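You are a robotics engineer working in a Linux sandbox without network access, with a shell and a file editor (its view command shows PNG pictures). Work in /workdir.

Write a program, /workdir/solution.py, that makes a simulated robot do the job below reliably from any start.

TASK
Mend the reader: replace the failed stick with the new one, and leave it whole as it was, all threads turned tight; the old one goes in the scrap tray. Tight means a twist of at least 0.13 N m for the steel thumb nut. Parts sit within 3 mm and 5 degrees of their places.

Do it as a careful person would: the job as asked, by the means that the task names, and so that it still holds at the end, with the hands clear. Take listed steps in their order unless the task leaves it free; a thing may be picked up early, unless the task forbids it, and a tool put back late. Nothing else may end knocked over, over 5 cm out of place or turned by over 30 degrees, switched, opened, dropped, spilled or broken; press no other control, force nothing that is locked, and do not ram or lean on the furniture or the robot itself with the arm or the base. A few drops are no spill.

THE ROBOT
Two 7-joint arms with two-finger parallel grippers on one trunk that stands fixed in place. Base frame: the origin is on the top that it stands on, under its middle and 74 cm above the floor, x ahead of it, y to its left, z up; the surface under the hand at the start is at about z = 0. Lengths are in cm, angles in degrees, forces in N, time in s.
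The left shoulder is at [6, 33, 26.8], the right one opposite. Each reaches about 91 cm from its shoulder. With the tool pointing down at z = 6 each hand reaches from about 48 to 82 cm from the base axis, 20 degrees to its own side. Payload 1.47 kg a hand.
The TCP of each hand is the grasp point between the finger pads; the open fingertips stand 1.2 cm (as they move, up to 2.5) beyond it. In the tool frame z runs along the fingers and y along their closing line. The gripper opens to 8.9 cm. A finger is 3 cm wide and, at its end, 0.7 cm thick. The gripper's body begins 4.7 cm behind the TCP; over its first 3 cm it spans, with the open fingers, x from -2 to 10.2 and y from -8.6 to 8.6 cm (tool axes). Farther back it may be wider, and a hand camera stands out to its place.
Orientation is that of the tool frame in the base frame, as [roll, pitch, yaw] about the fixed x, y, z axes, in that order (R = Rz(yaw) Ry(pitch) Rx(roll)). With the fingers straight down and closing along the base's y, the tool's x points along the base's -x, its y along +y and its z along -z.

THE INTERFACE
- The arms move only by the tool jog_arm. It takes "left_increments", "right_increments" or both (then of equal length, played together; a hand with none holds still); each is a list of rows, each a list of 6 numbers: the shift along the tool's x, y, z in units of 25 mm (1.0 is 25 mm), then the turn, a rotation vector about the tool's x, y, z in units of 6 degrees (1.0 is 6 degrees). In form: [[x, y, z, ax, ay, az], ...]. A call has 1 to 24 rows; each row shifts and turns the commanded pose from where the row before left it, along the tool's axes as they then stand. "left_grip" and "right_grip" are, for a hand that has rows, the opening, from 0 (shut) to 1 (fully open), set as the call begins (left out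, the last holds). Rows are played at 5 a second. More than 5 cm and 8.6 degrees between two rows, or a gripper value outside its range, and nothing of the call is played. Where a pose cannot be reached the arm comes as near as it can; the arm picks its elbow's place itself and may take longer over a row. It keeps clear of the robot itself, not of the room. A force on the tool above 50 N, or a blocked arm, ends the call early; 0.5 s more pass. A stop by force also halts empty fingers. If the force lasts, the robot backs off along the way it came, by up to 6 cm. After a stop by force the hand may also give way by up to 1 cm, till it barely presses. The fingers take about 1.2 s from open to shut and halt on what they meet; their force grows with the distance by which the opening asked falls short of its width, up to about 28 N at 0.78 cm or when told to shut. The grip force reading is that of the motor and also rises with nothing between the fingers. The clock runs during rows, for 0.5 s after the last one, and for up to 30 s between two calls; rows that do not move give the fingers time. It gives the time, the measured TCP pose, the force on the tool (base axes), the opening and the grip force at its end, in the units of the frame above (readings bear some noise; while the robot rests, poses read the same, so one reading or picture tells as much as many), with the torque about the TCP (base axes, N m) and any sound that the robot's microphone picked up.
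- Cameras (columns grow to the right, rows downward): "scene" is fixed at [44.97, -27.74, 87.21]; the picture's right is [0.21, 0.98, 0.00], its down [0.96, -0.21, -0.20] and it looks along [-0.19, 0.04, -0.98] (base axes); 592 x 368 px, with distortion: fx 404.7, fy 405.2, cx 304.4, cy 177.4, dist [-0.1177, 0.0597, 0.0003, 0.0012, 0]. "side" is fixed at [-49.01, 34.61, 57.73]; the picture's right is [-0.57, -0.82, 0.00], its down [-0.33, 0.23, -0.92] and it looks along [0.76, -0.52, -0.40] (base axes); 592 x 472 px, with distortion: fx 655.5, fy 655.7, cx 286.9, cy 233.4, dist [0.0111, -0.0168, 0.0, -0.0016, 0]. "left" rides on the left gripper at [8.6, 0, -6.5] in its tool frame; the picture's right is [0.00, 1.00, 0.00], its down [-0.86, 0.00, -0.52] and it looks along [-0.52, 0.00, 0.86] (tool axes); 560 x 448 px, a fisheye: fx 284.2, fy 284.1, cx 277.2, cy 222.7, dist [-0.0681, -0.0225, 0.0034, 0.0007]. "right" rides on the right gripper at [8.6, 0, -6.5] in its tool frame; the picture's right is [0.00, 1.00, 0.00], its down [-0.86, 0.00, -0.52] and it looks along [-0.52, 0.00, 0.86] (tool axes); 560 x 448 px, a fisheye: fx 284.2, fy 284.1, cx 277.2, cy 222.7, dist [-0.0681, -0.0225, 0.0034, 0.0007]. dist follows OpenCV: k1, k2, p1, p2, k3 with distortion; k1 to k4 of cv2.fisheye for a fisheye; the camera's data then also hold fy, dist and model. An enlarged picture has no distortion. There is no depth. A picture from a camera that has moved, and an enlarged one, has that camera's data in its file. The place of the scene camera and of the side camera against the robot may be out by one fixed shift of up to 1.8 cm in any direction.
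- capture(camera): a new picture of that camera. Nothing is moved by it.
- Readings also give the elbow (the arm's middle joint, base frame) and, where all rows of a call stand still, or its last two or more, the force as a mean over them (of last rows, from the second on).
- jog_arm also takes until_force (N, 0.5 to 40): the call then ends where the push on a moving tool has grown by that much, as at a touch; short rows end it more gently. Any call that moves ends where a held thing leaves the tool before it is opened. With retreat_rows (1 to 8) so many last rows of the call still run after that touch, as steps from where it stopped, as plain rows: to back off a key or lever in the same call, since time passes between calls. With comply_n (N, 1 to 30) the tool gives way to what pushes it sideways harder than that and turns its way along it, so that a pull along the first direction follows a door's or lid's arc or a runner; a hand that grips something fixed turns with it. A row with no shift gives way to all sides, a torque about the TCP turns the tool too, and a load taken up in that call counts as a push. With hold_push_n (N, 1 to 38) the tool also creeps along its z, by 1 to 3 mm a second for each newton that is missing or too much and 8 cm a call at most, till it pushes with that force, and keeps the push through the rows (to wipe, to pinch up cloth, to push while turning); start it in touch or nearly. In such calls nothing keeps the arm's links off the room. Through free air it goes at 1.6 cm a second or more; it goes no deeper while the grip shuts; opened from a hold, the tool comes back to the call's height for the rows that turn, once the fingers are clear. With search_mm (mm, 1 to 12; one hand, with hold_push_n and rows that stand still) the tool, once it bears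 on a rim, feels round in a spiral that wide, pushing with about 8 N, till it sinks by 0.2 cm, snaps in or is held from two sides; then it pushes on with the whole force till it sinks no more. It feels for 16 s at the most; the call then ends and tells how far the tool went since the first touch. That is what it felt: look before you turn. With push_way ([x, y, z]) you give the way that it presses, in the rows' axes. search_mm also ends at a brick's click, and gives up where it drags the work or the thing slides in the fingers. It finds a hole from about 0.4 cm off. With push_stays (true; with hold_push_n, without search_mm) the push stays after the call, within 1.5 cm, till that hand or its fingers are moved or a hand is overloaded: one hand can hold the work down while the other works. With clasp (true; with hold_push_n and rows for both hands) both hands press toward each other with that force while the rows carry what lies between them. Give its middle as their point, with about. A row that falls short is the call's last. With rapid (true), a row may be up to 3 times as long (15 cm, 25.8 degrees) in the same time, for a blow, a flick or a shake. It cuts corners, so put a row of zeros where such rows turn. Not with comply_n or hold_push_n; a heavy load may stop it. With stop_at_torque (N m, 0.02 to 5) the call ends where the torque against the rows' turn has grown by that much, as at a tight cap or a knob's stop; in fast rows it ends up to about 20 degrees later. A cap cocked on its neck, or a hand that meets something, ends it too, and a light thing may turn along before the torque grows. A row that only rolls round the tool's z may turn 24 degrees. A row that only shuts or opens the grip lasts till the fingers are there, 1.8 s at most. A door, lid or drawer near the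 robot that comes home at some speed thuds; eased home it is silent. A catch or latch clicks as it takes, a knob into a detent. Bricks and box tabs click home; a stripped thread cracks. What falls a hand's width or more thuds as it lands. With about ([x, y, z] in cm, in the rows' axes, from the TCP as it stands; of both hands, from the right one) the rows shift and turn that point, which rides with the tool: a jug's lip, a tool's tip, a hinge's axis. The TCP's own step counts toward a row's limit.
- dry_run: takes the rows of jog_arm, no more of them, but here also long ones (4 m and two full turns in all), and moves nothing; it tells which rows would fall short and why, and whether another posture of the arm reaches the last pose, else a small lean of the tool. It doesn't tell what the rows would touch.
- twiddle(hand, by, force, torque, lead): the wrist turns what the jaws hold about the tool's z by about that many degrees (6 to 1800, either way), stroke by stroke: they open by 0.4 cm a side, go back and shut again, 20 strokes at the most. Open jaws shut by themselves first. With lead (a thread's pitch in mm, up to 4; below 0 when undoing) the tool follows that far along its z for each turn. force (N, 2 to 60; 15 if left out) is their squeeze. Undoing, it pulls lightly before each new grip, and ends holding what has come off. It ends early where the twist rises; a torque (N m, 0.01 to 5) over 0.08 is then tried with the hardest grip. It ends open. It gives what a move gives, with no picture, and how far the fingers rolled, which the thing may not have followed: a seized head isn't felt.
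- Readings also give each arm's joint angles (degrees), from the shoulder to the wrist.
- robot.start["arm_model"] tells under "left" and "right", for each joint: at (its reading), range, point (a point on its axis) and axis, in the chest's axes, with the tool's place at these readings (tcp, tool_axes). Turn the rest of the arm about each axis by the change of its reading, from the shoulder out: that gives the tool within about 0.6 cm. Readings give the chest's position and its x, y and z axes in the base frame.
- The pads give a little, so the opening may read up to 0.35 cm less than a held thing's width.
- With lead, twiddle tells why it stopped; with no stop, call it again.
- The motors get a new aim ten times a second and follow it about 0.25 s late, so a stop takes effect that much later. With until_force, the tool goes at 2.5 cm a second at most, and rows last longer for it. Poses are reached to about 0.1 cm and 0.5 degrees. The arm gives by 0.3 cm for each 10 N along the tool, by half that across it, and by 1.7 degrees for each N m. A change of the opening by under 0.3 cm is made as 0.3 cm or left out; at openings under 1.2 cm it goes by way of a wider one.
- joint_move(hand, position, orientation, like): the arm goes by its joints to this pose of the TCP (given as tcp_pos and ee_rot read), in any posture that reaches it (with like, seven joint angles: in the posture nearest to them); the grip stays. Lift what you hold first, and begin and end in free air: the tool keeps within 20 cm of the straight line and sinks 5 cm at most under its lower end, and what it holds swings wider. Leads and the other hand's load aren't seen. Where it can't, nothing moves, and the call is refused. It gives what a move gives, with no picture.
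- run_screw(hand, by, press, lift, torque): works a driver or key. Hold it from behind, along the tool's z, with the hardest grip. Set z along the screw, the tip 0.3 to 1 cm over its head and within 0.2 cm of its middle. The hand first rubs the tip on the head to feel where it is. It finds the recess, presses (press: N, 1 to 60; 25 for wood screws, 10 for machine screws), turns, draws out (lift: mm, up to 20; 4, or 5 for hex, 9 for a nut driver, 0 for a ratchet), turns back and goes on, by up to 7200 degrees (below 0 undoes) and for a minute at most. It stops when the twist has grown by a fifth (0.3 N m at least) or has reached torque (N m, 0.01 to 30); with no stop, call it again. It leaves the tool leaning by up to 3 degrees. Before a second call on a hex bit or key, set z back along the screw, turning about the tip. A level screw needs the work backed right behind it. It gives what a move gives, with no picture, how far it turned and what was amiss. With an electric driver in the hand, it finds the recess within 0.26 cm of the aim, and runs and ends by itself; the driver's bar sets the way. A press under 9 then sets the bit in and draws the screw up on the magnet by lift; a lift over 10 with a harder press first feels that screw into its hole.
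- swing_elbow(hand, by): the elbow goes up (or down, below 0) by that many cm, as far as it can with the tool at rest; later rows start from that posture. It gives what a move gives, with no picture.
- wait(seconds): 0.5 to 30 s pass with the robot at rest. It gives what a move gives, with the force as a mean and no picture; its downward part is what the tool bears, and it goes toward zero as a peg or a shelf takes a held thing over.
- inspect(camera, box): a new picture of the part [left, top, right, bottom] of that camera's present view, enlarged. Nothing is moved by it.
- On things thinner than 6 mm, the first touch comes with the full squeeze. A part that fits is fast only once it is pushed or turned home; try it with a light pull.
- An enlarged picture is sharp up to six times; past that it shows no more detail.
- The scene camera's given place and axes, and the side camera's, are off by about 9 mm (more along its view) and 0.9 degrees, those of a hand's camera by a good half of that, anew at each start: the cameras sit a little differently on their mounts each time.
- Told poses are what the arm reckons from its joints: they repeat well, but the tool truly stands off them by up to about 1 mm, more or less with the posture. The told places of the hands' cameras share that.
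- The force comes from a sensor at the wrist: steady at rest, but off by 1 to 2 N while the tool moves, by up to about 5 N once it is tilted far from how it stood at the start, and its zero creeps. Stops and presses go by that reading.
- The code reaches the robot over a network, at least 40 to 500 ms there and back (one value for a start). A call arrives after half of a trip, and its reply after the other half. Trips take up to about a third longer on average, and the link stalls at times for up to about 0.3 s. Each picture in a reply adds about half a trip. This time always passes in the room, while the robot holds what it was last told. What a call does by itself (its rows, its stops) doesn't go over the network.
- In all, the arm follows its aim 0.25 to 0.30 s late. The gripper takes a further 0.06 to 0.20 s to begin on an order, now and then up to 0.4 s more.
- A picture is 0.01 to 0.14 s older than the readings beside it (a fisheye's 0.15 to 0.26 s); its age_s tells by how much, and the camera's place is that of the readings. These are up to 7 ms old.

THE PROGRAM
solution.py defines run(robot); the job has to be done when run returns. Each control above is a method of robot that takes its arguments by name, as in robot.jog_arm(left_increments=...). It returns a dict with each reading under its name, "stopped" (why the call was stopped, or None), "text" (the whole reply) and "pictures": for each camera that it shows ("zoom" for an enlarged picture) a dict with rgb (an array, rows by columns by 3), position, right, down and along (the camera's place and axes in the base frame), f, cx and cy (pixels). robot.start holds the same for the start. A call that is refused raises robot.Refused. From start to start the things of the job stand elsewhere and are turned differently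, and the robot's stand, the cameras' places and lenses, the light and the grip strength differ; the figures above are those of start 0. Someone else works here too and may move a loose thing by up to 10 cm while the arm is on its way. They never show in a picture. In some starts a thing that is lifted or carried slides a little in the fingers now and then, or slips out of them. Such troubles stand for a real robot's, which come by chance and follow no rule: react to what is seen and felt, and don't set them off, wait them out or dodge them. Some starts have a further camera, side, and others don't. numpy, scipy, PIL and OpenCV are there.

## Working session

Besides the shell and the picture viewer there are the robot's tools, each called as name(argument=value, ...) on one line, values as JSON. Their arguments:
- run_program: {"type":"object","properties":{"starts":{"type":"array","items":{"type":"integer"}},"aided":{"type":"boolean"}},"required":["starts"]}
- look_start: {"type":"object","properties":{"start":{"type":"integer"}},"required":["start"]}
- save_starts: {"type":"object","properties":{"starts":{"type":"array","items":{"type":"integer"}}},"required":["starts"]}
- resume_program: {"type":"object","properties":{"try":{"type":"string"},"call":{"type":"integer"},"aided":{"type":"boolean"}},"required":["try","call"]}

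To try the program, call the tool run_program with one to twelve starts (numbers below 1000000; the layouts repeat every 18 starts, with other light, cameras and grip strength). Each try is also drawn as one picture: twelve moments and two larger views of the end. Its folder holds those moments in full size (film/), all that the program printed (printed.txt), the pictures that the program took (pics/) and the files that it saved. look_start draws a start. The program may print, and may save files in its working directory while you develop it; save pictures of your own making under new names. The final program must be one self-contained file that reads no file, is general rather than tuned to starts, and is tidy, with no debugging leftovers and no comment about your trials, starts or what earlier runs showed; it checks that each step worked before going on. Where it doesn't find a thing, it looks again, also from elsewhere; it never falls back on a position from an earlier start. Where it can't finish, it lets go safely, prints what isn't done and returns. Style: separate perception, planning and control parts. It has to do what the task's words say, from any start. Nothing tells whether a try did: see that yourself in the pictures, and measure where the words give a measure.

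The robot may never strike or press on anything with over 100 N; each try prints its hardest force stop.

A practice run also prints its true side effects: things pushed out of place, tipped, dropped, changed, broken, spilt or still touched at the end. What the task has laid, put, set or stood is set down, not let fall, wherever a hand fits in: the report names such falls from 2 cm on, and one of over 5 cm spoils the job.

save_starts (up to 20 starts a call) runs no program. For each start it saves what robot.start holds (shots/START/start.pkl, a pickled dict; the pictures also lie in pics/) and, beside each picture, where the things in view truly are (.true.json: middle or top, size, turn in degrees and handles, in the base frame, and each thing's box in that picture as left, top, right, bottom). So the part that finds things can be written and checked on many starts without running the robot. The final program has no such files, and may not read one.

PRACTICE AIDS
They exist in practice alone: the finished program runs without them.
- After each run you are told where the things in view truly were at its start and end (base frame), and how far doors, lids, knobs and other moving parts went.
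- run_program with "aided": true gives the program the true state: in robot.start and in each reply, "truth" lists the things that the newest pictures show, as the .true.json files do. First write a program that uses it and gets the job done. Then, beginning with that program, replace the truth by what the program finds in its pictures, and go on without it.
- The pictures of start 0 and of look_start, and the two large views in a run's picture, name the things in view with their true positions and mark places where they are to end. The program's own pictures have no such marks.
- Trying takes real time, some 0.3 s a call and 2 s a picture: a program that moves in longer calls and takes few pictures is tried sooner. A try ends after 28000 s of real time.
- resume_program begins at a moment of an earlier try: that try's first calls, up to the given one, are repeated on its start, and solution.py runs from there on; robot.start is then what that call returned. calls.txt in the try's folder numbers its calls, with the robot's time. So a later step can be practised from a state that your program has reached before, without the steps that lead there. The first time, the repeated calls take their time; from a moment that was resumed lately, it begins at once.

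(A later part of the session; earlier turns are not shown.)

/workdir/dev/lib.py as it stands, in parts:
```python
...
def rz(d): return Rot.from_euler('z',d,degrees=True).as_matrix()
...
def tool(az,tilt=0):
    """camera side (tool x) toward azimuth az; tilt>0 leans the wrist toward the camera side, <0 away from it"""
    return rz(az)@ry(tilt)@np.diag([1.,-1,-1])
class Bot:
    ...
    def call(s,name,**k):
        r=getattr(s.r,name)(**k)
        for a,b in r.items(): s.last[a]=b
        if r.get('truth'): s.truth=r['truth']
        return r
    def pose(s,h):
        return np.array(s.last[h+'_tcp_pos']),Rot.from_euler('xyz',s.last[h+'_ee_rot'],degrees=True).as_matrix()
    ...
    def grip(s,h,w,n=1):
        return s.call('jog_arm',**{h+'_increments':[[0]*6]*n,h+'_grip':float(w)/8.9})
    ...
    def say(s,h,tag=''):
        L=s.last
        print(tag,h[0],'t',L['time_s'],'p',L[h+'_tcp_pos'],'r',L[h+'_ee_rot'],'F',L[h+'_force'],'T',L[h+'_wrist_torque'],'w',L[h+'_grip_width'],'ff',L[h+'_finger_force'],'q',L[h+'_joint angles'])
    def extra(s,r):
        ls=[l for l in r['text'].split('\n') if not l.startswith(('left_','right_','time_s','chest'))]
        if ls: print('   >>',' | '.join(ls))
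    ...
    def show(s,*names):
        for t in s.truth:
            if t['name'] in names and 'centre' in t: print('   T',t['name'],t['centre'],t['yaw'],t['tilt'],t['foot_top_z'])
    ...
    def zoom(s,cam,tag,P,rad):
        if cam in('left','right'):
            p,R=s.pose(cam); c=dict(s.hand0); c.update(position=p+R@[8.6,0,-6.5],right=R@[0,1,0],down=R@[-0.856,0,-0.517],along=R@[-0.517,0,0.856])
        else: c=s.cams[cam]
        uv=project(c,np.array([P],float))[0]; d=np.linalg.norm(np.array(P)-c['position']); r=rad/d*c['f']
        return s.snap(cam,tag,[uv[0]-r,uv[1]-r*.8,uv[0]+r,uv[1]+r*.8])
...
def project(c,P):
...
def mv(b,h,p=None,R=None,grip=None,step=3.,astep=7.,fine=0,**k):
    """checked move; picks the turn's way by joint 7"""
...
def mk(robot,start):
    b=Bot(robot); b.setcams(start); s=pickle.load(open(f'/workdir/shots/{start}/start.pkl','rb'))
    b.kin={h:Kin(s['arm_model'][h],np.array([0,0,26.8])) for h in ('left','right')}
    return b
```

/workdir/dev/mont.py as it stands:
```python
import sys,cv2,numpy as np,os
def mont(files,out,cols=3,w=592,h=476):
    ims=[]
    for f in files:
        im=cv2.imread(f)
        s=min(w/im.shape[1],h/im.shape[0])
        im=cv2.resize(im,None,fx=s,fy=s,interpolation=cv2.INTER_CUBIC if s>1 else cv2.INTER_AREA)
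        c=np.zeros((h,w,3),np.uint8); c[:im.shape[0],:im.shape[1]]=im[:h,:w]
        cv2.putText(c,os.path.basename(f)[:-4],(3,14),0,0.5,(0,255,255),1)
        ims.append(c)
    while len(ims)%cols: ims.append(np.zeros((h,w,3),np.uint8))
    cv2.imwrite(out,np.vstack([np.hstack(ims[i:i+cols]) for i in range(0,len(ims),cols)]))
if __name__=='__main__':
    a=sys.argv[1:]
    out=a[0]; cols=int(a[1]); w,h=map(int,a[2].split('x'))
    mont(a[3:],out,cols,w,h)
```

View /workdir/dev/m.png

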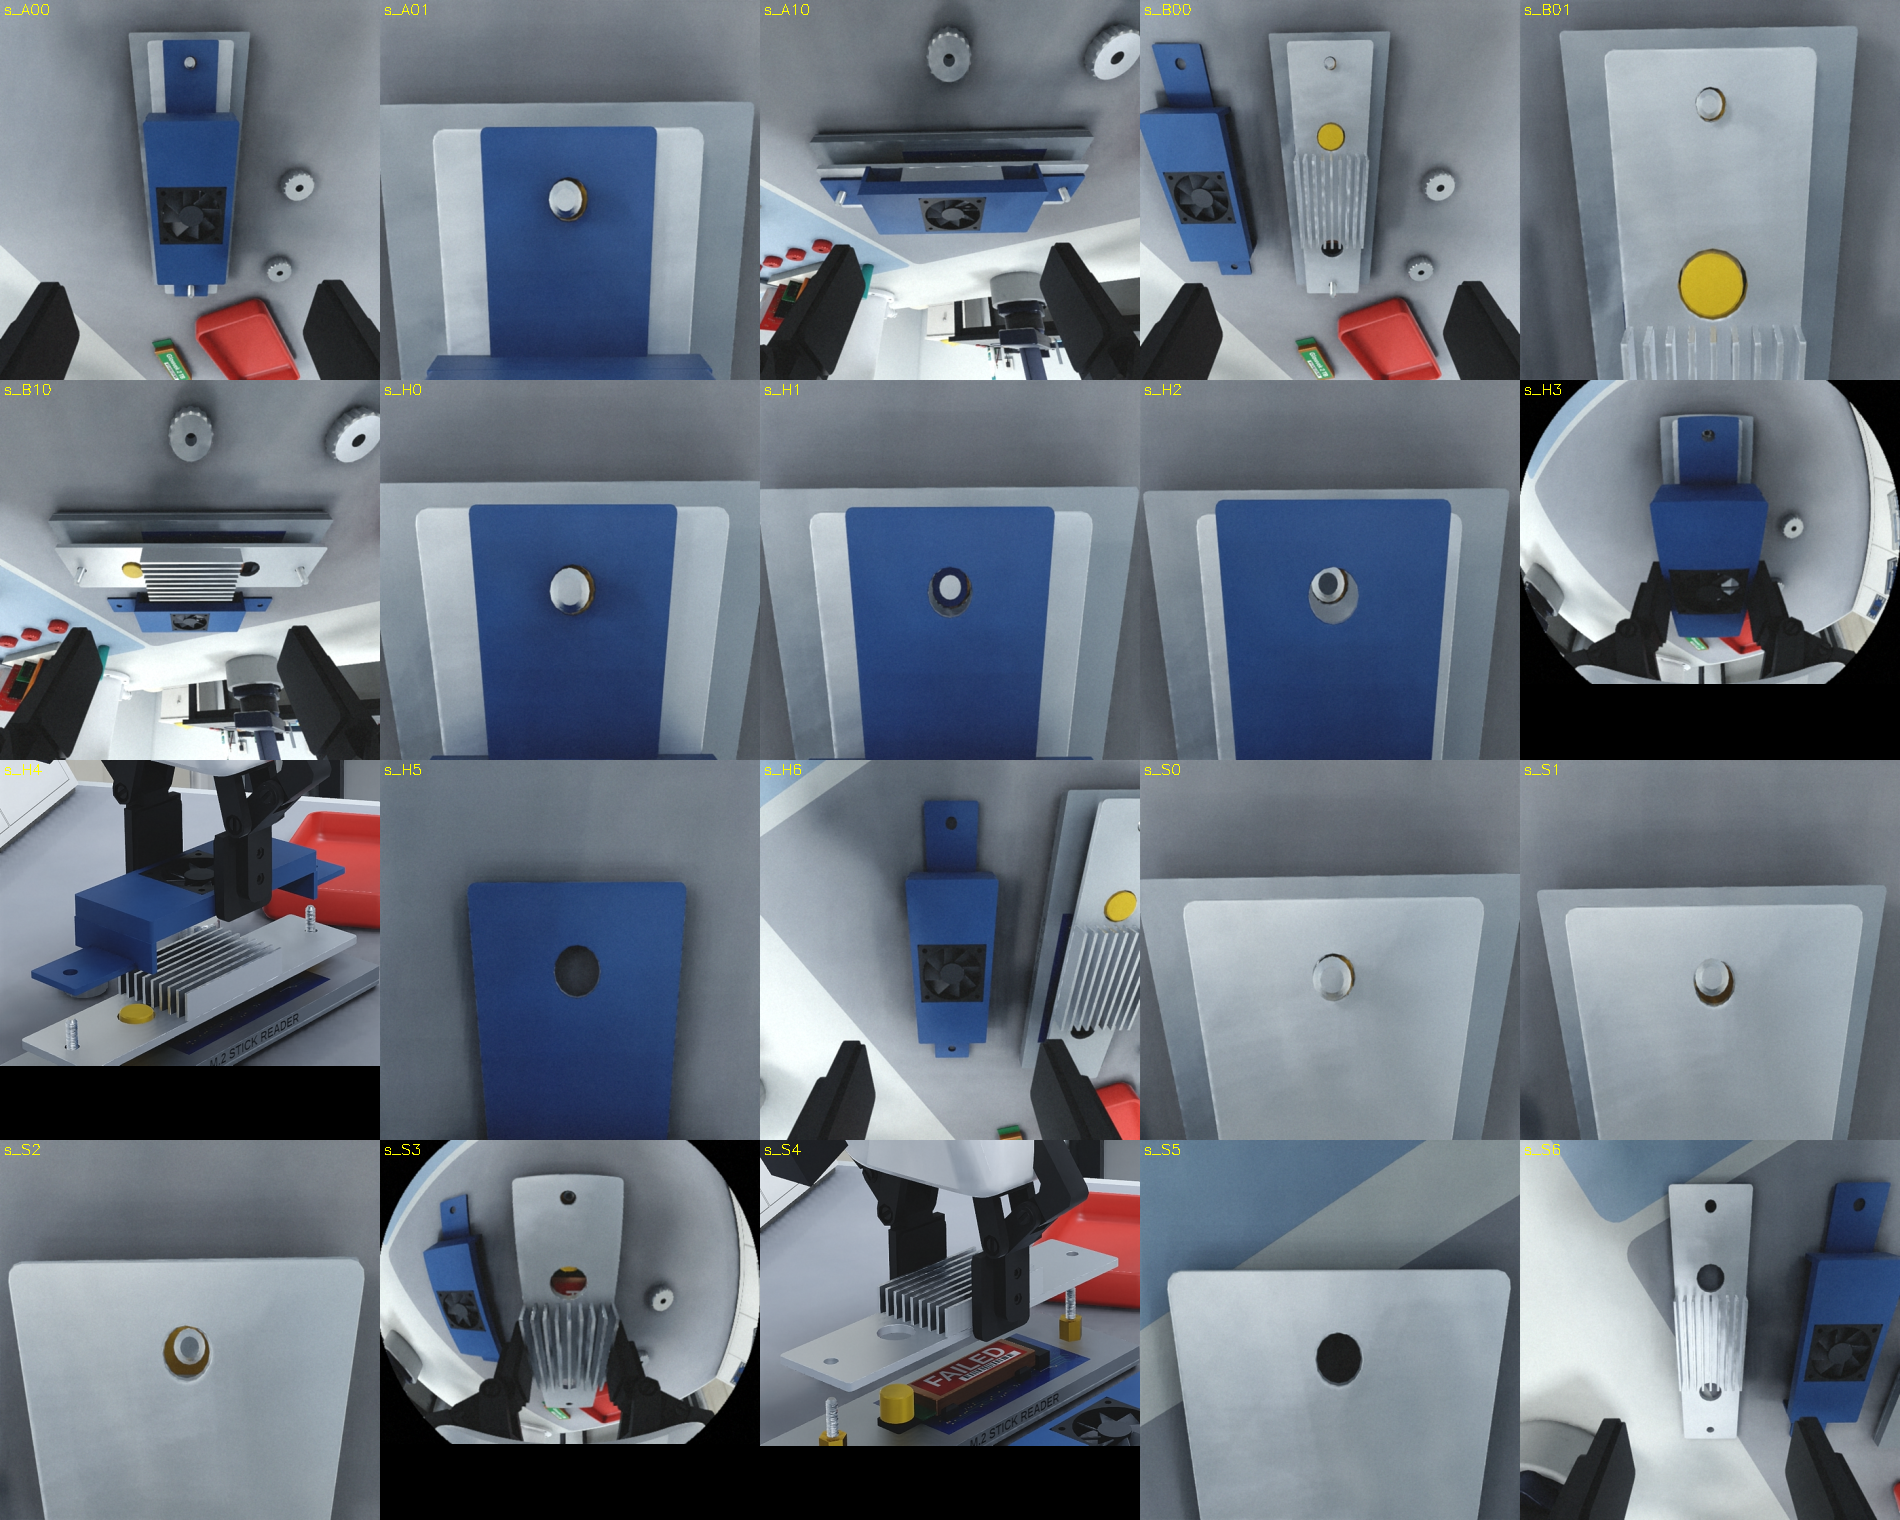

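```bash
cd /workdir; python3 dev/mont.py dev/m.png 4 480x480 runs/012_start1/s_C*.png runs/012_start1/s_S4.png
```

```text
(no output)
```

View /workdir/dev/m.png

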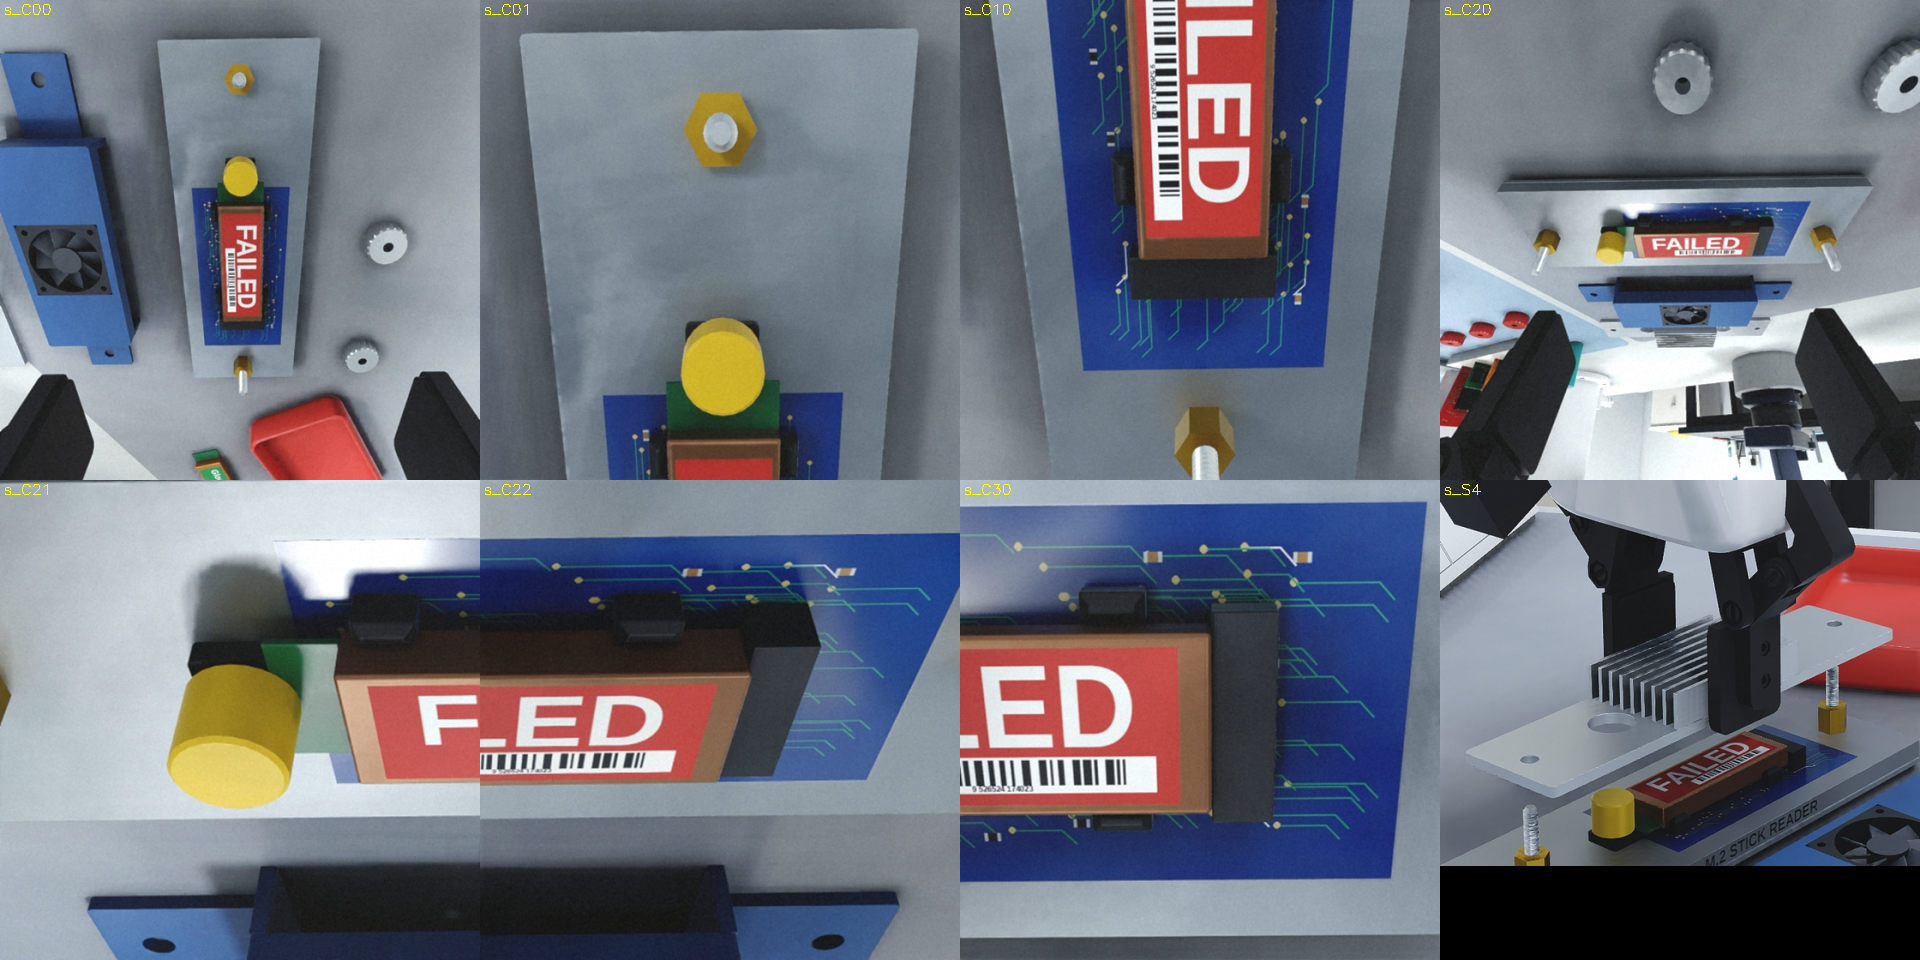

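```bash
cd /workdir
cat > solution.py <<'E'
import sys; sys.path.insert(0,'/workdir/dev')
from lib import *
import time
def run(robot):
    b=mk(robot,1); t0=time.time()
    c=np.array([33.0,-3.1,0]); yaw=-117; W=lambda x,y,z: c+rz(yaw)@[x,y,z]
    h='right'; az=yaw+180
    mv(b,h,W(-4.5,0,9),tool(az),grip=2.6); mv(b,h,W(-4.5,0,4.4),tool(az),step=.8,until_force=5); mv(b,h,W(-4.5,0,4.4),tool(az))
    b.zoom(h,'P0',W(-4.15,0,2.5),2.5); b.grip(h,0,2); b.say(h); b.zoom(h,'P1',W(-4.15,0,2.5),2.5)
    for i in range(8):
        r=b.call('jog_arm',right_increments=[[0,0,-.04,0,0,0]]+Z*2); print(r['right_force'],r['right_tcp_pos'])
    b.zoom('side','P2',W(-4,0,2),6); b.show('reader base','retaining plug','failed stick')
E
```

```text
(no output)
```

resume_program(try="012_start1", call=338, aided=true)

```text
start 1: the program ran to its end; ended at 592 s after 15 calls; force stops 0; side effects: nvme peg is still touched; picture: runs/013_start1/film.png
truly, at the start (base frame, cm): reader base middle [32.9, -3.1, 2.0], turned -117.0 degrees; heat sink middle [32.9, -3.1, 3.1], turned -117.0 degrees; fan hood middle [32.9, -3.1, 3.8], turned -117.0 degrees; new stick middle [20.9, -22.6, 0.4], turned -9.0 degrees; steel thumb nut middle [36.5, 4.0, 3.5], turned -117.0 degrees; steel thumb nut middle [29.2, -10.2, 3.5], turned -117.0 degrees; scrap tray top [30.0, -23.3, 0.4], turned -90.0 degrees; side panel middle [38.5, 26.7, 5.8], turned -90.0 degrees; side panel middle [42.1, 26.7, 5.8], turned -90.0 degrees; red thumb nut middle [28.5, 18.2, 0.6], turned -90.0 degrees; side panel holder middle [40.0, 26.7, 0.8], turned -90.0 degrees; red thumb nut middle [28.5, 23.7, 0.6], turned -90.0 degrees; backup cell middle [19.5, 19.2, 2.5], turned -90.0 degrees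; scrap tray middle [30.0, -23.3, 1.1], turned -90.0 degrees; case fan middle [20.5, 25.7, 2.9], turned -90.0 degrees; red thumb nut middle [28.5, 29.2, 0.6], turned -90.0 degrees
truly, at the end (base frame, cm): reader base middle [33.0, -3.2, 2.5], turned -117.0 degrees; heat sink middle [17.8, 4.5, 0.9], turned -117.0 degrees; fan hood middle [25.0, 0.9, 1.2], turned -117.0 degrees; new stick middle [20.9, -22.6, 0.4], turned -9.0 degrees; retaining plug middle [34.8, 0.6, 2.6], turned -120.0 degrees; steel thumb nut middle [40.1, -6.7, 0.6], turned -96.0 degrees; steel thumb nut middle [36.3, -14.0, 0.6], turned -97.0 degrees; failed stick middle [32.8, -3.5, 2.4], turned -27.0 degrees; scrap tray top [30.0, -23.3, 0.4], turned -90.0 degrees; red thumb nut middle [28.5, 18.2, 0.6], turned -90.0 degrees; side panel middle [38.5, 26.7, 5.8], turned -90.0 degrees; side panel middle [42.1, 26.7, 5.8], turned -90.0 degrees; backup cell middle [19.5, 19.2, 2.5], turned -90.0 degrees; red thumb nut middle [28.5, 23.7, 0.6], turned -90.0 degrees; dust filter middle [20.5, 29.1, 4.0], turned -90.0 degrees; scrap tray middle [30.0, -23.3, 1.1], turned -90.0 degrees
 r t 577.7 p [35.02, 0.9, 4.44] r [179.8, 0.2, 62.9] F [-0.4, 0.3, 0.5] T [0.04, 0.02, 0.0] w 1.47 ff 27.5 q [51.2, 14.1, -1.7, 133.6, 0.3, 32.4, -13.6]
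[0.6, 0.8, -1.4] [35.01, 0.89, 4.49]
[0.2, 0.0, -1.7] [35.01, 0.89, 4.61]
[-0.2, -0.5, -4.7] [35.0, 0.87, 4.75]
[0.1, -0.2, -4.6] [35.0, 0.87, 4.76]
[-0.4, -0.7, -4.5] [34.98, 0.84, 4.89]
[-0.1, -0.3, -4.5] [35.04, 0.9, 5.0]
[-0.1, -0.3, -4.5] [35.02, 0.9, 5.11]
[0.1, -0.4, -4.2] [35.02, 0.87, 5.22]
   T reader base [33.0, -3.2, 2.5] -117.0 4 [-0.1, 5.1]
   T failed stick [32.8, -3.5, 2.4] -27.0 87 [1.7, 3.0]
```

```bash
cd /workdir; tail -1 runs/013_start1/calls.txt; python3 dev/mont.py dev/m.png 3 400x400 runs/013_start1/s_P*.png
```

```text
353 591.4 s inspect
```

View /workdir/dev/m.png

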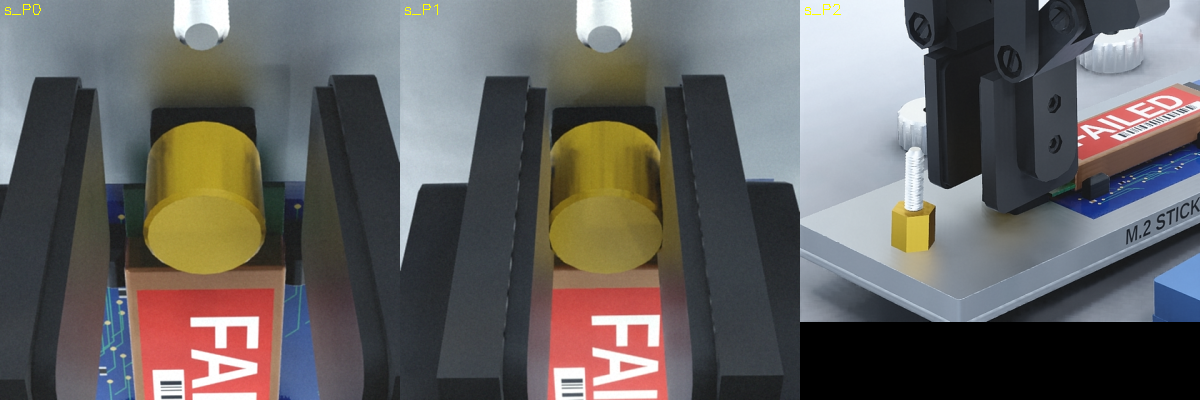

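```bash
cd /workdir
cat > solution.py <<'E'
import sys; sys.path.insert(0,'/workdir/dev')
from lib import *
import time
def run(robot):
    b=mk(robot,1); t0=time.time()
    c=np.array([33.0,-3.1,0]); yaw=-117; W=lambda x,y,z: c+rz(yaw)@[x,y,z]
    h='right'; R=tool(yaw,18); tip=lambda P,R: P-R[:,2]*2.42
    mv(b,h,W(6,0,16),tool(yaw+180),grip=0); mv(b,h,W(6,0,16),tool(yaw+90)); mv(b,h,W(6,0,16),tool(yaw+10)); b.say(h)
    mv(b,h,tip(W(0.3,0,6),R),R); b.say(h)
    r=mv(b,h,tip(W(0.3,0,3.2),R),R); r=mv(b,h,tip(W(0.3,0,2),R),R,step=.3,until_force=4); b.say(h)
    p,_=b.pose(h); mv(b,h,p-[0,0,.5],R,step=.1,until_force=25); b.say(h)
    h='left'; R=tool(yaw+180,10)
    mv(b,h,W(-14,0,16),R,grip=2.6); b.say(h)
    mv(b,h,tip(W(-4.7,0,5),R),R); b.say(h)
    r=mv(b,h,tip(W(-4.7,0,2.05),R),R,step=.8,until_force=5); b.say(h); b.extra(r)
    b.zoom('side','P0',W(0,0,10),16); b.zoom('scene','P1',W(0,0,10),20)
    b.grip(h,0,2); b.say(h)
    d=R.T@[0,0,.04]
    for i in range(14):
        r=b.call('jog_arm',left_increments=[list(d)+[0,0,0]]+Z*2); print(r['left_force'],r['left_tcp_pos'],r['right_force'])
    b.zoom('side','P2',W(-4,0,2),6); b.zoom(h,'P3',W(-4,0,3),2.5); b.show('reader base','retaining plug','failed stick')
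E
```

```text
(no output)
```

resume_program(try="012_start1", call=338, aided=true)

```text
start 1: the program ran to its end; ended at 622 s after 30 calls; force stops 0; side effects: nvme old is still touched; picture: runs/014_start1/film.png
truly, at the start (base frame, cm): reader base middle [32.9, -3.1, 2.0], turned -117.0 degrees; heat sink middle [32.9, -3.1, 3.1], turned -117.0 degrees; fan hood middle [32.9, -3.1, 3.8], turned -117.0 degrees; new stick middle [20.9, -22.6, 0.4], turned -9.0 degrees; steel thumb nut middle [36.5, 4.0, 3.5], turned -117.0 degrees; steel thumb nut middle [29.2, -10.2, 3.5], turned -117.0 degrees; scrap tray top [30.0, -23.3, 0.4], turned -90.0 degrees; side panel middle [38.5, 26.7, 5.8], turned -90.0 degrees; side panel middle [42.1, 26.7, 5.8], turned -90.0 degrees; red thumb nut middle [28.5, 18.2, 0.6], turned -90.0 degrees; side panel holder middle [40.0, 26.7, 0.8], turned -90.0 degrees; red thumb nut middle [28.5, 23.7, 0.6], turned -90.0 degrees; backup cell middle [19.5, 19.2, 2.5], turned -90.0 degrees; scrap tray middle [30.0, -23.3, 1.1], turned -90.0 degrees; case fan middle [20.5, 25.7, 2.9], turned -90.0 degrees; red thumb nut middle [28.5, 29.2, 0.6], turned -90.0 degrees
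truly, at the end (base frame, cm): reader base middle [33.0, -3.1, 2.0], turned -117.0 degrees; heat sink middle [17.8, 4.5, 0.9], turned -117.0 degrees; fan hood middle [25.0, 0.9, 1.2], turned -117.0 degrees; new stick middle [20.9, -22.6, 0.4], turned -9.0 degrees; retaining plug middle [34.9, 0.6, 1.8], turned -117.0 degrees; steel thumb nut middle [40.1, -6.7, 0.6], turned -96.0 degrees; steel thumb nut middle [36.3, -14.0, 0.6], turned -97.0 degrees; failed stick middle [32.8, -3.4, 1.8], turned -27.0 degrees; scrap tray top [30.0, -23.3, 0.4], turned -90.0 degrees; red thumb nut middle [28.5, 18.2, 0.6], turned -90.0 degrees; scrap tray middle [30.0, -23.3, 1.1], turned -90.0 degrees; backup cell middle [19.5, 19.2, 2.5], turned -90.0 degrees; red thumb nut middle [28.5, 23.7, 0.6], turned -90.0 degrees; side panel middle [38.5, 26.7, 5.8], turned -90.0 degrees; side panel middle [42.1, 26.7, 5.8], turned -90.0 degrees; side panel holder middle [40.0, 26.7, 0.8], turned -90.0 degrees
48.9]
 r t 580.1 p [32.57, -4.11, 8.2] r [179.9, 18.0, -116.7] F [-0.1, -0.2, -0.1] T [0.05, -0.01, 0.0] w 0.0 ff 21.1 q [39.8, -5.7, 9.6, 157.7, 27.0, 11.8, 140.5]
  STOP right stopped in row 4 (right hand): the force on the tool changed by as much as was asked; the 
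 r t 583.2 p [32.5, -4.03, 4.94] r [179.9, 18.0, -117.1] F [0.0, -0.5, 1.6] T [0.0, 0.02, 0.02] w 0.0 ff 22.1 q [42.1, 1.8, 10.4, 156.8, 38.8, 4.7, 131.2]
 r t 585.1 p [32.5, -4.03, 4.93] r [179.9, 18.0, -117.1] F [-5.4, -4.9, 17.6] T [-0.21, 0.22, 0.0] w 0.0 ff 22.6 q [42.2, 1.9, 10.2, 156.8, 38.7, 4.7, 131.3]
 l t 593.0 p [39.3, 9.46, 16.04] r [179.9, 10.0, 62.9] F [-0.8, 0.0, 0.4] T [0.03, -0.12, 0.01] w 2.6 ff 0.0 q [-15.9, -9.9, 45.7, 136.5, 21.8, 52.1, 78.6]
 l t 594.9 p [35.41, 1.37, 7.31] r [180.0, 10.0, 62.9] F [-0.4, 0.7, 0.9] T [-0.08, -0.09, 0.02] w 2.6 ff 0.1 q [-7.5, 10.5, 50.9, 139.0, 2.9, 31.6, 103.3]
  STOP left stopped in row 2 (left hand): the force on the tool changed by as much as was asked (hand 
 l t 596.4 p [35.41, 1.47, 6.65] r [179.9, 10.4, 62.9] F [-0.6, 0.6, 0.1] T [-0.07, -0.1, 0.01] w 2.6 ff 0.1 q [-9.6, 12.3, 52.6, 139.6, 0.6, 30.1, 104.5]
   >> left joints allow a turn about the tool's z of: [330.0, -70.0] | heard: snap | stopped in row 2 (left hand): the force on the tool changed by as much as was asked (hand on the other arm); the commanded pose now lies on the row's line, as far along as the tool got
 l t 599.4 p [35.39, 1.47, 6.7] r [180.0, 10.3, 62.9] F [0.2, 2.1, 1.3] T [-0.22, -0.02, 0.0] w 0.0 ff 23.1 q [-9.6, 12.2, 52.6, 139.4, 0.6, 30.4, 104.5]
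[-0.3, 2.0, -0.1] [35.41, 1.47, 6.79] [-0.5, -1.9, 0.5]
[-0.5, 0.9, 0.0] [35.42, 1.45, 6.87] [-0.4, -0.6, 0.2]
[-0.7, 0.3, 0.0] [35.44, 1.45, 6.98] [-0.1, 0.0, 0.6]
[-0.8, 0.2, 0.3] [35.38, 1.46, 7.12] [0.0, 0.1, 1.0]
[-0.7, 0.1, 0.3] [35.39, 1.47, 7.23] [-0.1, 0.0, 1.0]
[-0.8, 0.2, 0.3] [35.39, 1.46, 7.29] [0.1, 0.0, 1.1]
[-0.8, 0.2, 0.4] [35.37, 1.45, 7.42] [-0.1, 0.1, 0.9]
[-0.7, 0.1, 0.1] [35.39, 1.45, 7.5] [0.1, 0.1, 0.7]
[-0.8, 0.2, 0.2] [35.4, 1.47, 7.6] [-0.2, 0.1, 0.9]
[-0.9, -0.1, 0.3] [35.38, 1.48, 7.7] [0.0, -0.2, 0.9]
[-0.7, 0.1, 0.2] [35.38, 1.45, 7.78] [-0.2, -0.2, 1.2]
[-0.7, 0.0, 0.1] [35.38, 1.44, 7.89] [-0.1, -0.1, 1.0]
[-1.1, 0.1, 0.3] [35.38, 1.44, 7.98] [0.0, -0.2, 1.2]
[-1.0, 0.1, 0.2] [35.36, 1.46, 8.07] [-0.1, -0.3, 1.1]
   T reader base [33.0, -3.1, 2.0] -117.0 0 [0.0, 3.9]
   T retaining plug [34.9, 0.6, 1.8] -117.0 0 [0.8, 2.9]
   T failed stick [32.8, -3.4, 1.8] -27.0 90 [1.4, 2.2]
```

```bash
cd /workdir; tail -1 runs/014_start1/calls.txt; head -8 runs/014_start1/printed.txt | cut -c1-170; python3 dev/mont.py dev/m.png 4 450x400 runs/014_start1/s_P*.png
```

```text
368 621.5 s inspect
 r t 578.4 p [30.25, -8.43, 16.09] r [-179.8, -0.1, -107.3] F [-0.1, -0.1, 0.0] T [0.03, -0.02, 0.0] w 0.0 ff 21.5 q [33.3, -19.5, 11.9, 147.9, 4.8, 51.3, 148.9]
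 r t 580.1 p [32.57, -4.11, 8.2] r [179.9, 18.0, -116.7] F [-0.1, -0.2, -0.1] T [0.05, -0.01, 0.0] w 0.0 ff 21.1 q [39.8, -5.7, 9.6, 157.7, 27.0, 11.8, 140.5]
  STOP right stopped in row 4 (right hand): the force on the tool changed by as much as was asked; the 
 r t 583.2 p [32.5, -4.03, 4.94] r [179.9, 18.0, -117.1] F [0.0, -0.5, 1.6] T [0.0, 0.02, 0.02] w 0.0 ff 22.1 q [42.1, 1.8, 10.4, 156.8, 38.8, 4.7, 131.2]
 r t 585.1 p [32.5, -4.03, 4.93] r [179.9, 18.0, -117.1] F [-5.4, -4.9, 17.6] T [-0.21, 0.22, 0.0] w 0.0 ff 22.6 q [42.2, 1.9, 10.2, 156.8, 38.7, 4.7, 131.3]
 l t 593.0 p [39.3, 9.46, 16.04] r [179.9, 10.0, 62.9] F [-0.8, 0.0, 0.4] T [0.03, -0.12, 0.01] w 2.6 ff 0.0 q [-15.9, -9.9, 45.7, 136.5, 21.8, 52.1, 78.6]
 l t 594.9 p [35.41, 1.37, 7.31] r [180.0, 10.0, 62.9] F [-0.4, 0.7, 0.9] T [-0.08, -0.09, 0.02] w 2.6 ff 0.1 q [-7.5, 10.5, 50.9, 139.0, 2.9, 31.6, 103.3]
  STOP left stopped in row 2 (left hand): the force on the tool changed by as much as was asked (hand 
```

View /workdir/dev/m.png

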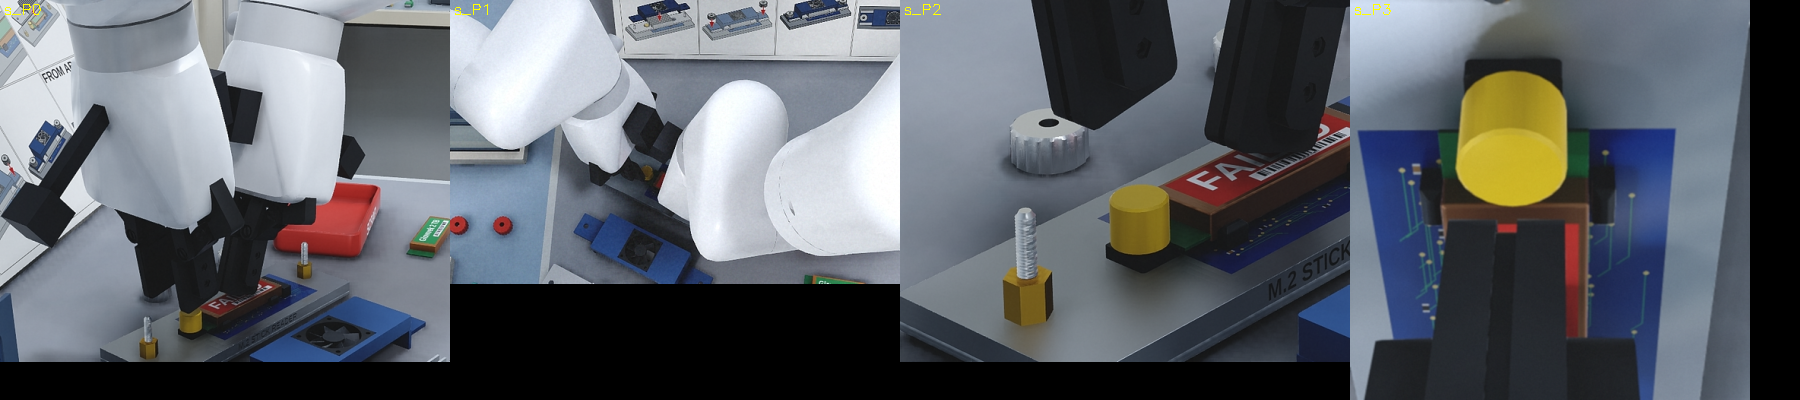

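```bash
cd /workdir
cat > solution.py <<'E'
import sys; sys.path.insert(0,'/workdir/dev')
from lib import *
def run(robot):
    b=mk(robot,1)
    h='right'; P=np.array([30,-8,20.]); d=b.cams['side']['position']-P; az=np.degrees(np.arctan2(d[1],d[0]))
    mv(b,'left',[45,35,35],tool(180))
    for k,(a,g) in enumerate([(90,8.9),(0,8.9),(0,2.2),(0,0),(-90,0)]):
        mv(b,h,P,tool(az+a),grip=g); b.grip(h,g,2); mv(b,h,P,tool(az+a)); b.say(h)
        b.zoom('side',f'G{k}',P+[0,0,13],23); b.zoom('side',f'F{k}',P+[0,0,1],6)
E
cat > dev/prof.py <<'E'
import sys; sys.path.insert(0,'/workdir/dev')
from lib import *
S=pickle.load(open(sys.argv[1]+'/shots.pkl','rb')); ims=[]
for s in S:
    if s['tag'] not in ('G0','G1','G3','F0','F1','F2'): continue
    c=s['pic']; p=np.array(s['state']['right_tcp_pos']); R=Rot.from_euler('xyz',s['state']['right_ee_rot'],degrees=True).as_matrix()
    big=s['tag'][0]=='G'; ax=0 if s['tag'][1] in '04' else 1
    k=15 if big else 50; u=(np.arange(480)-240)/k; v=(np.arange(540)-(470 if big else 350))/k
    U,V=np.meshgrid(u,v); Q=np.zeros(U.shape+(3,)); Q[...,ax]=U; Q[...,2]=V
    uv=project(c,p+Q.reshape(-1,3)@R.T).reshape(U.shape+(2,)).astype(np.float32)
    im=cv2.remap(c['rgb'][:,:,::-1],uv[...,0],uv[...,1],1); im=(255*(im/255.)**.6).astype(np.uint8)
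    st=2 if big else 1
    for g in range(-32,33,st):
        x=int(240+g*k); y=int((470 if big else 350)+g*k); o=im.copy()
        cv2.line(o,(x,0),(x,540),(0,0,255),1); cv2.line(o,(0,y),(480,y),(0,0,255),1); im=cv2.addWeighted(im,.7,o,.3,0)
        cv2.putText(im,str(g),(x-5,535),0,.35,(0,255,255)); cv2.putText(im,str(g),(0,y),0,.35,(0,255,255))
    ims.append((s['tag'],im))
ims=[i for t,i in sorted(ims,key=lambda a:a[0])]
cv2.imwrite('/workdir/dev/m.png',np.vstack([np.hstack(ims[3:]),np.hstack(ims[:3])]))
E
```

```text
(no output)
```

run_program(starts=[1])

```text
start 1: the program crashed; ended at 8 s after 5 calls; force stops 0; side effects: none; picture: runs/015_start1/film.png
truly, at the start (base frame, cm): reader base middle [32.9, -3.1, 2.0], turned -117.0 degrees; heat sink middle [32.9, -3.1, 3.1], turned -117.0 degrees; fan hood middle [32.9, -3.1, 3.8], turned -117.0 degrees; new stick middle [20.9, -22.6, 0.4], turned -9.0 degrees; steel thumb nut middle [36.5, 4.0, 3.5], turned -117.0 degrees; steel thumb nut middle [29.2, -10.2, 3.5], turned -117.0 degrees; scrap tray top [30.0, -23.3, 0.4], turned -90.0 degrees; side panel middle [38.5, 26.7, 5.8], turned -90.0 degrees; side panel middle [42.1, 26.7, 5.8], turned -90.0 degrees; red thumb nut middle [28.5, 18.2, 0.6], turned -90.0 degrees; side panel holder middle [40.0, 26.7, 0.8], turned -90.0 degrees; red thumb nut middle [28.5, 23.7, 0.6], turned -90.0 degrees; backup cell middle [19.5, 19.2, 2.5], turned -90.0 degrees; scrap tray middle [30.0, -23.3, 1.1], turned -90.0 degrees; case fan middle [20.5, 25.7, 2.9], turned -90.0 degrees; red thumb nut middle [28.5, 29.2, 0.6], turned -90.0 degrees
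truly, at the end (base frame, cm): reader base middle [32.9, -3.1, 2.0], turned -117.0 degrees; heat sink middle [32.9, -3.1, 3.1], turned -117.0 degrees; fan hood middle [32.9, -3.1, 3.8], turned -117.0 degrees; new stick middle [20.9, -22.6, 0.4], turned -9.0 degrees; steel thumb nut middle [36.5, 4.0, 3.5], turned -117.0 degrees; steel thumb nut middle [29.2, -10.2, 3.5], turned -117.0 degrees; scrap tray top [30.0, -23.3, 0.4], turned -90.0 degrees; scrap tray middle [30.0, -23.3, 1.1], turned -90.0 degrees; side panel middle [42.1, 26.7, 5.8], turned -90.0 degrees; side panel middle [38.5, 26.7, 5.8], turned -90.0 degrees; red thumb nut middle [28.5, 18.2, 0.6], turned -90.0 degrees; reader leaflet middle [61.6, -15.6, 13.3], turned -91.0 degrees; backup cell middle [19.5, 19.2, 2.5], turned -90.0 degrees; side panel holder middle [40.0, 26.7, 0.8], turned -90.0 degrees; red thumb nut middle [28.5, 23.7, 0.6], turned -90.0 degrees; red thumb nut middle [28.5, 34.7, 0.6], turned -90.0 degrees
 r t 7.7 p [29.99, -8.03, 19.97] r [-180.0, 0.3, -165.7] F [0.1, -0.1, 0.2] T [0.04, 0.01, 0.01] w 8.89 ff 0.1 q [89.0, -29.1, -39.1, 143.1, -20.6, 61.7, -130.6]
Traceback (most recent call last):
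  File "solution.py", line 9, in run
    b.zoom('side',f'G{k}',P+[0,0,13],23); b.zoom('side',f'F{k}',P+[0,0,1],6)
    ~~~~~~^^^^^^^^^^^^^^^^^^^^^^^^^^^^^^
  File "/workdir/dev/lib.py", line 68, in zoom
    return s.snap(cam,tag,[uv[0]-r,uv[1]-r*.8,uv[0]+r,uv[1]+r*.8])
           ~~~~~~^^^^^^^^^^^^^^^^^^^^^^^^^^^^^^^^^^^^^^^^^^^^^^^^^
  File "/workdir/dev/lib.py", line 55, in snap
    r=s.call('capture',camera=cam) if box is None else s.call('inspect',camera=cam,box=[int(x) for x in box])
                                                       ~~~~~~^^^^^^^^^^^^^^^^^^^^^^^^^^^^^^^^^^^^^^^^^^^^^^^^
  File "/workdir/dev/lib.py", line 14, in call
    r=getattr(s.r,name)(**k)
Refused: -75 is not a number from 0 to 472
```

```bash
cd /workdir; python3 dev/prof.py runs/015_start1
```

```text
Traceback (most recent call last):
  File "/workdir/dev/prof.py", line 3, in <module>
    S=pickle.load(open(sys.argv[1]+'/shots.pkl','rb')); ims=[]
                  ~~~~^^^^^^^^^^^^^^^^^^^^^^^^^^^^^^^
FileNotFoundError: [Errno 2] No such file or directory: 'runs/015_start1/shots.pkl'
```

View /workdir/dev/m.png

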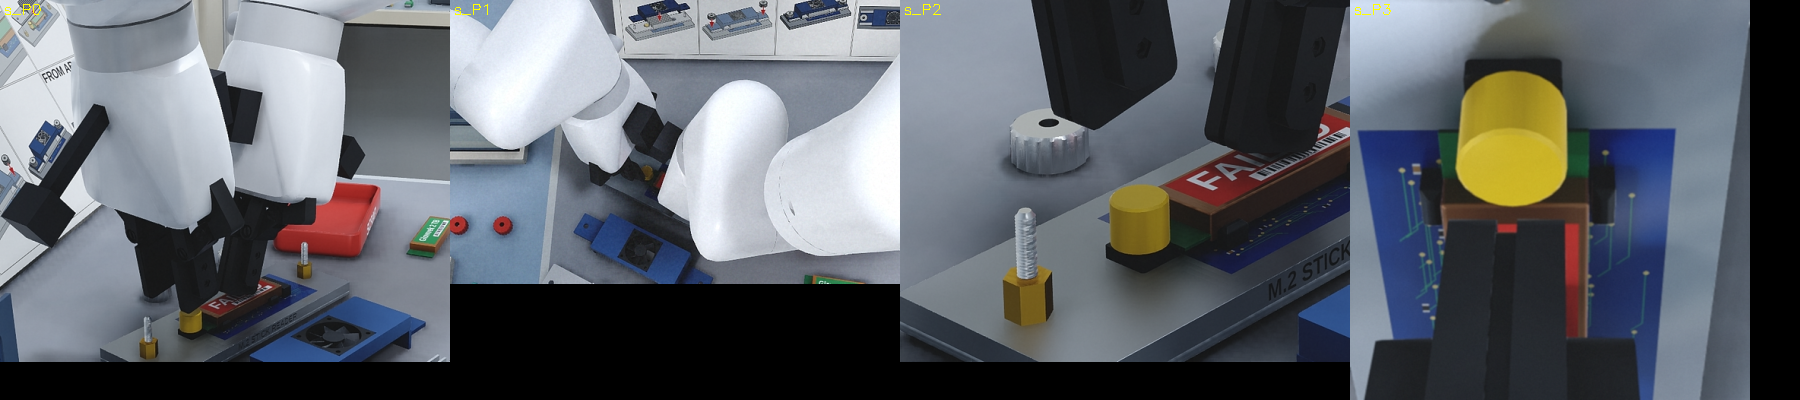

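```bash
cd /workdir; sed -i 's|return s.snap(cam,tag,\[uv\[0\]-r,uv\[1\]-r\*.8,uv\[0\]+r,uv\[1\]+r\*.8\])|H,Wd=c["rgb"].shape[:2]; return s.snap(cam,tag,np.clip([uv[0]-r,uv[1]-r*.8,uv[0]+r,uv[1]+r*.8],0,[Wd,H,Wd,H]))|' dev/lib.py; sed -i 's/P=np.array(\[30,-8,20.\])/P=np.array([30,-12,10.])/' solution.py
```

```text
(no output)
```

run_program(starts=[1], aided=true)

```text
start 1: the program ran to its end; ended at 34 s after 26 calls; force stops 0; side effects: none; picture: runs/016_start1/film.png
truly, at the start (base frame, cm): reader base middle [32.9, -3.1, 2.0], turned -117.0 degrees; heat sink middle [32.9, -3.1, 3.1], turned -117.0 degrees; fan hood middle [32.9, -3.1, 3.8], turned -117.0 degrees; new stick middle [20.9, -22.6, 0.4], turned -9.0 degrees; steel thumb nut middle [36.5, 4.0, 3.5], turned -117.0 degrees; steel thumb nut middle [29.2, -10.2, 3.5], turned -117.0 degrees; scrap tray top [30.0, -23.3, 0.4], turned -90.0 degrees; side panel middle [38.5, 26.7, 5.8], turned -90.0 degrees; side panel middle [42.1, 26.7, 5.8], turned -90.0 degrees; red thumb nut middle [28.5, 18.2, 0.6], turned -90.0 degrees; side panel holder middle [40.0, 26.7, 0.8], turned -90.0 degrees; red thumb nut middle [28.5, 23.7, 0.6], turned -90.0 degrees; backup cell middle [19.5, 19.2, 2.5], turned -90.0 degrees; scrap tray middle [30.0, -23.3, 1.1], turned -90.0 degrees; case fan middle [20.5, 25.7, 2.9], turned -90.0 degrees; red thumb nut middle [28.5, 29.2, 0.6], turned -90.0 degrees
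truly, at the end (base frame, cm): reader base middle [32.9, -3.1, 2.0], turned -117.0 degrees; heat sink middle [32.9, -3.1, 3.1], turned -117.0 degrees; fan hood middle [32.9, -3.1, 3.8], turned -117.0 degrees; new stick middle [20.9, -22.6, 0.4], turned -9.0 degrees; steel thumb nut middle [36.5, 4.0, 3.5], turned -117.0 degrees; steel thumb nut middle [29.2, -10.2, 3.5], turned -117.0 degrees; scrap tray top [30.0, -23.3, 0.4], turned -90.0 degrees; scrap tray middle [30.0, -23.3, 1.1], turned -90.0 degrees; side panel middle [42.1, 26.7, 5.8], turned -90.0 degrees; reader leaflet middle [61.6, -15.6, 13.3], turned -91.0 degrees; side panel middle [38.5, 26.7, 5.8], turned -90.0 degrees; red thumb nut middle [28.5, 18.2, 0.6], turned -90.0 degrees; backup cell middle [19.5, 19.2, 2.5], turned -90.0 degrees; side panel holder middle [40.0, 26.7, 0.8], turned -90.0 degrees; red thumb nut middle [28.5, 23.7, 0.6], turned -90.0 degrees; red thumb nut middle [28.5, 34.7, 0.6], turned -90.0 degrees
 r t 8.0 p [29.99, -12.01, 10.03] r [180.0, 0.1, -166.8] F [-0.2, -0.2, -0.3] T [0.05, -0.04, 0.0] w 8.89 ff 0.1 q [89.5, -25.0, -51.1, 156.3, -28.5, 43.6, -130.6]
 r t 15.0 p [30.01, -12.03, 10.02] r [-179.9, -0.1, 103.3] F [0.0, 0.1, 0.0] T [-0.01, 0.0, 0.0] w 8.89 ff 0.0 q [74.3, -19.8, -35.2, 157.0, -17.2, 40.7, -49.3]
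 r t 20.2 p [29.91, -12.04, 9.98] r [-179.8, 0.3, 103.2] F [0.0, -0.1, -0.1] T [0.02, 0.0, -0.01] w 2.24 ff 0.1 q [74.2, -19.7, -34.8, 156.9, -17.3, 41.0, -49.0]
 r t 25.4 p [30.02, -12.05, 9.97] r [-179.9, 0.0, 103.3] F [-0.3, 0.2, 0.2] T [-0.03, -0.05, 0.0] w 0.0 ff 20.6 q [74.1, -19.6, -35.0, 157.0, -17.2, 40.7, -49.4]
 r t 32.4 p [30.0, -12.06, 9.98] r [179.7, 0.2, 13.2] F [-0.1, 0.0, -0.1] T [0.01, -0.02, 0.0] w 0.0 ff 20.6 q [59.4, -17.2, -19.2, 157.1, -9.1, 39.9, 34.8]
```

```bash
cd /workdir; python3 dev/prof.py runs/016_start1
```

```text
(no output)
```

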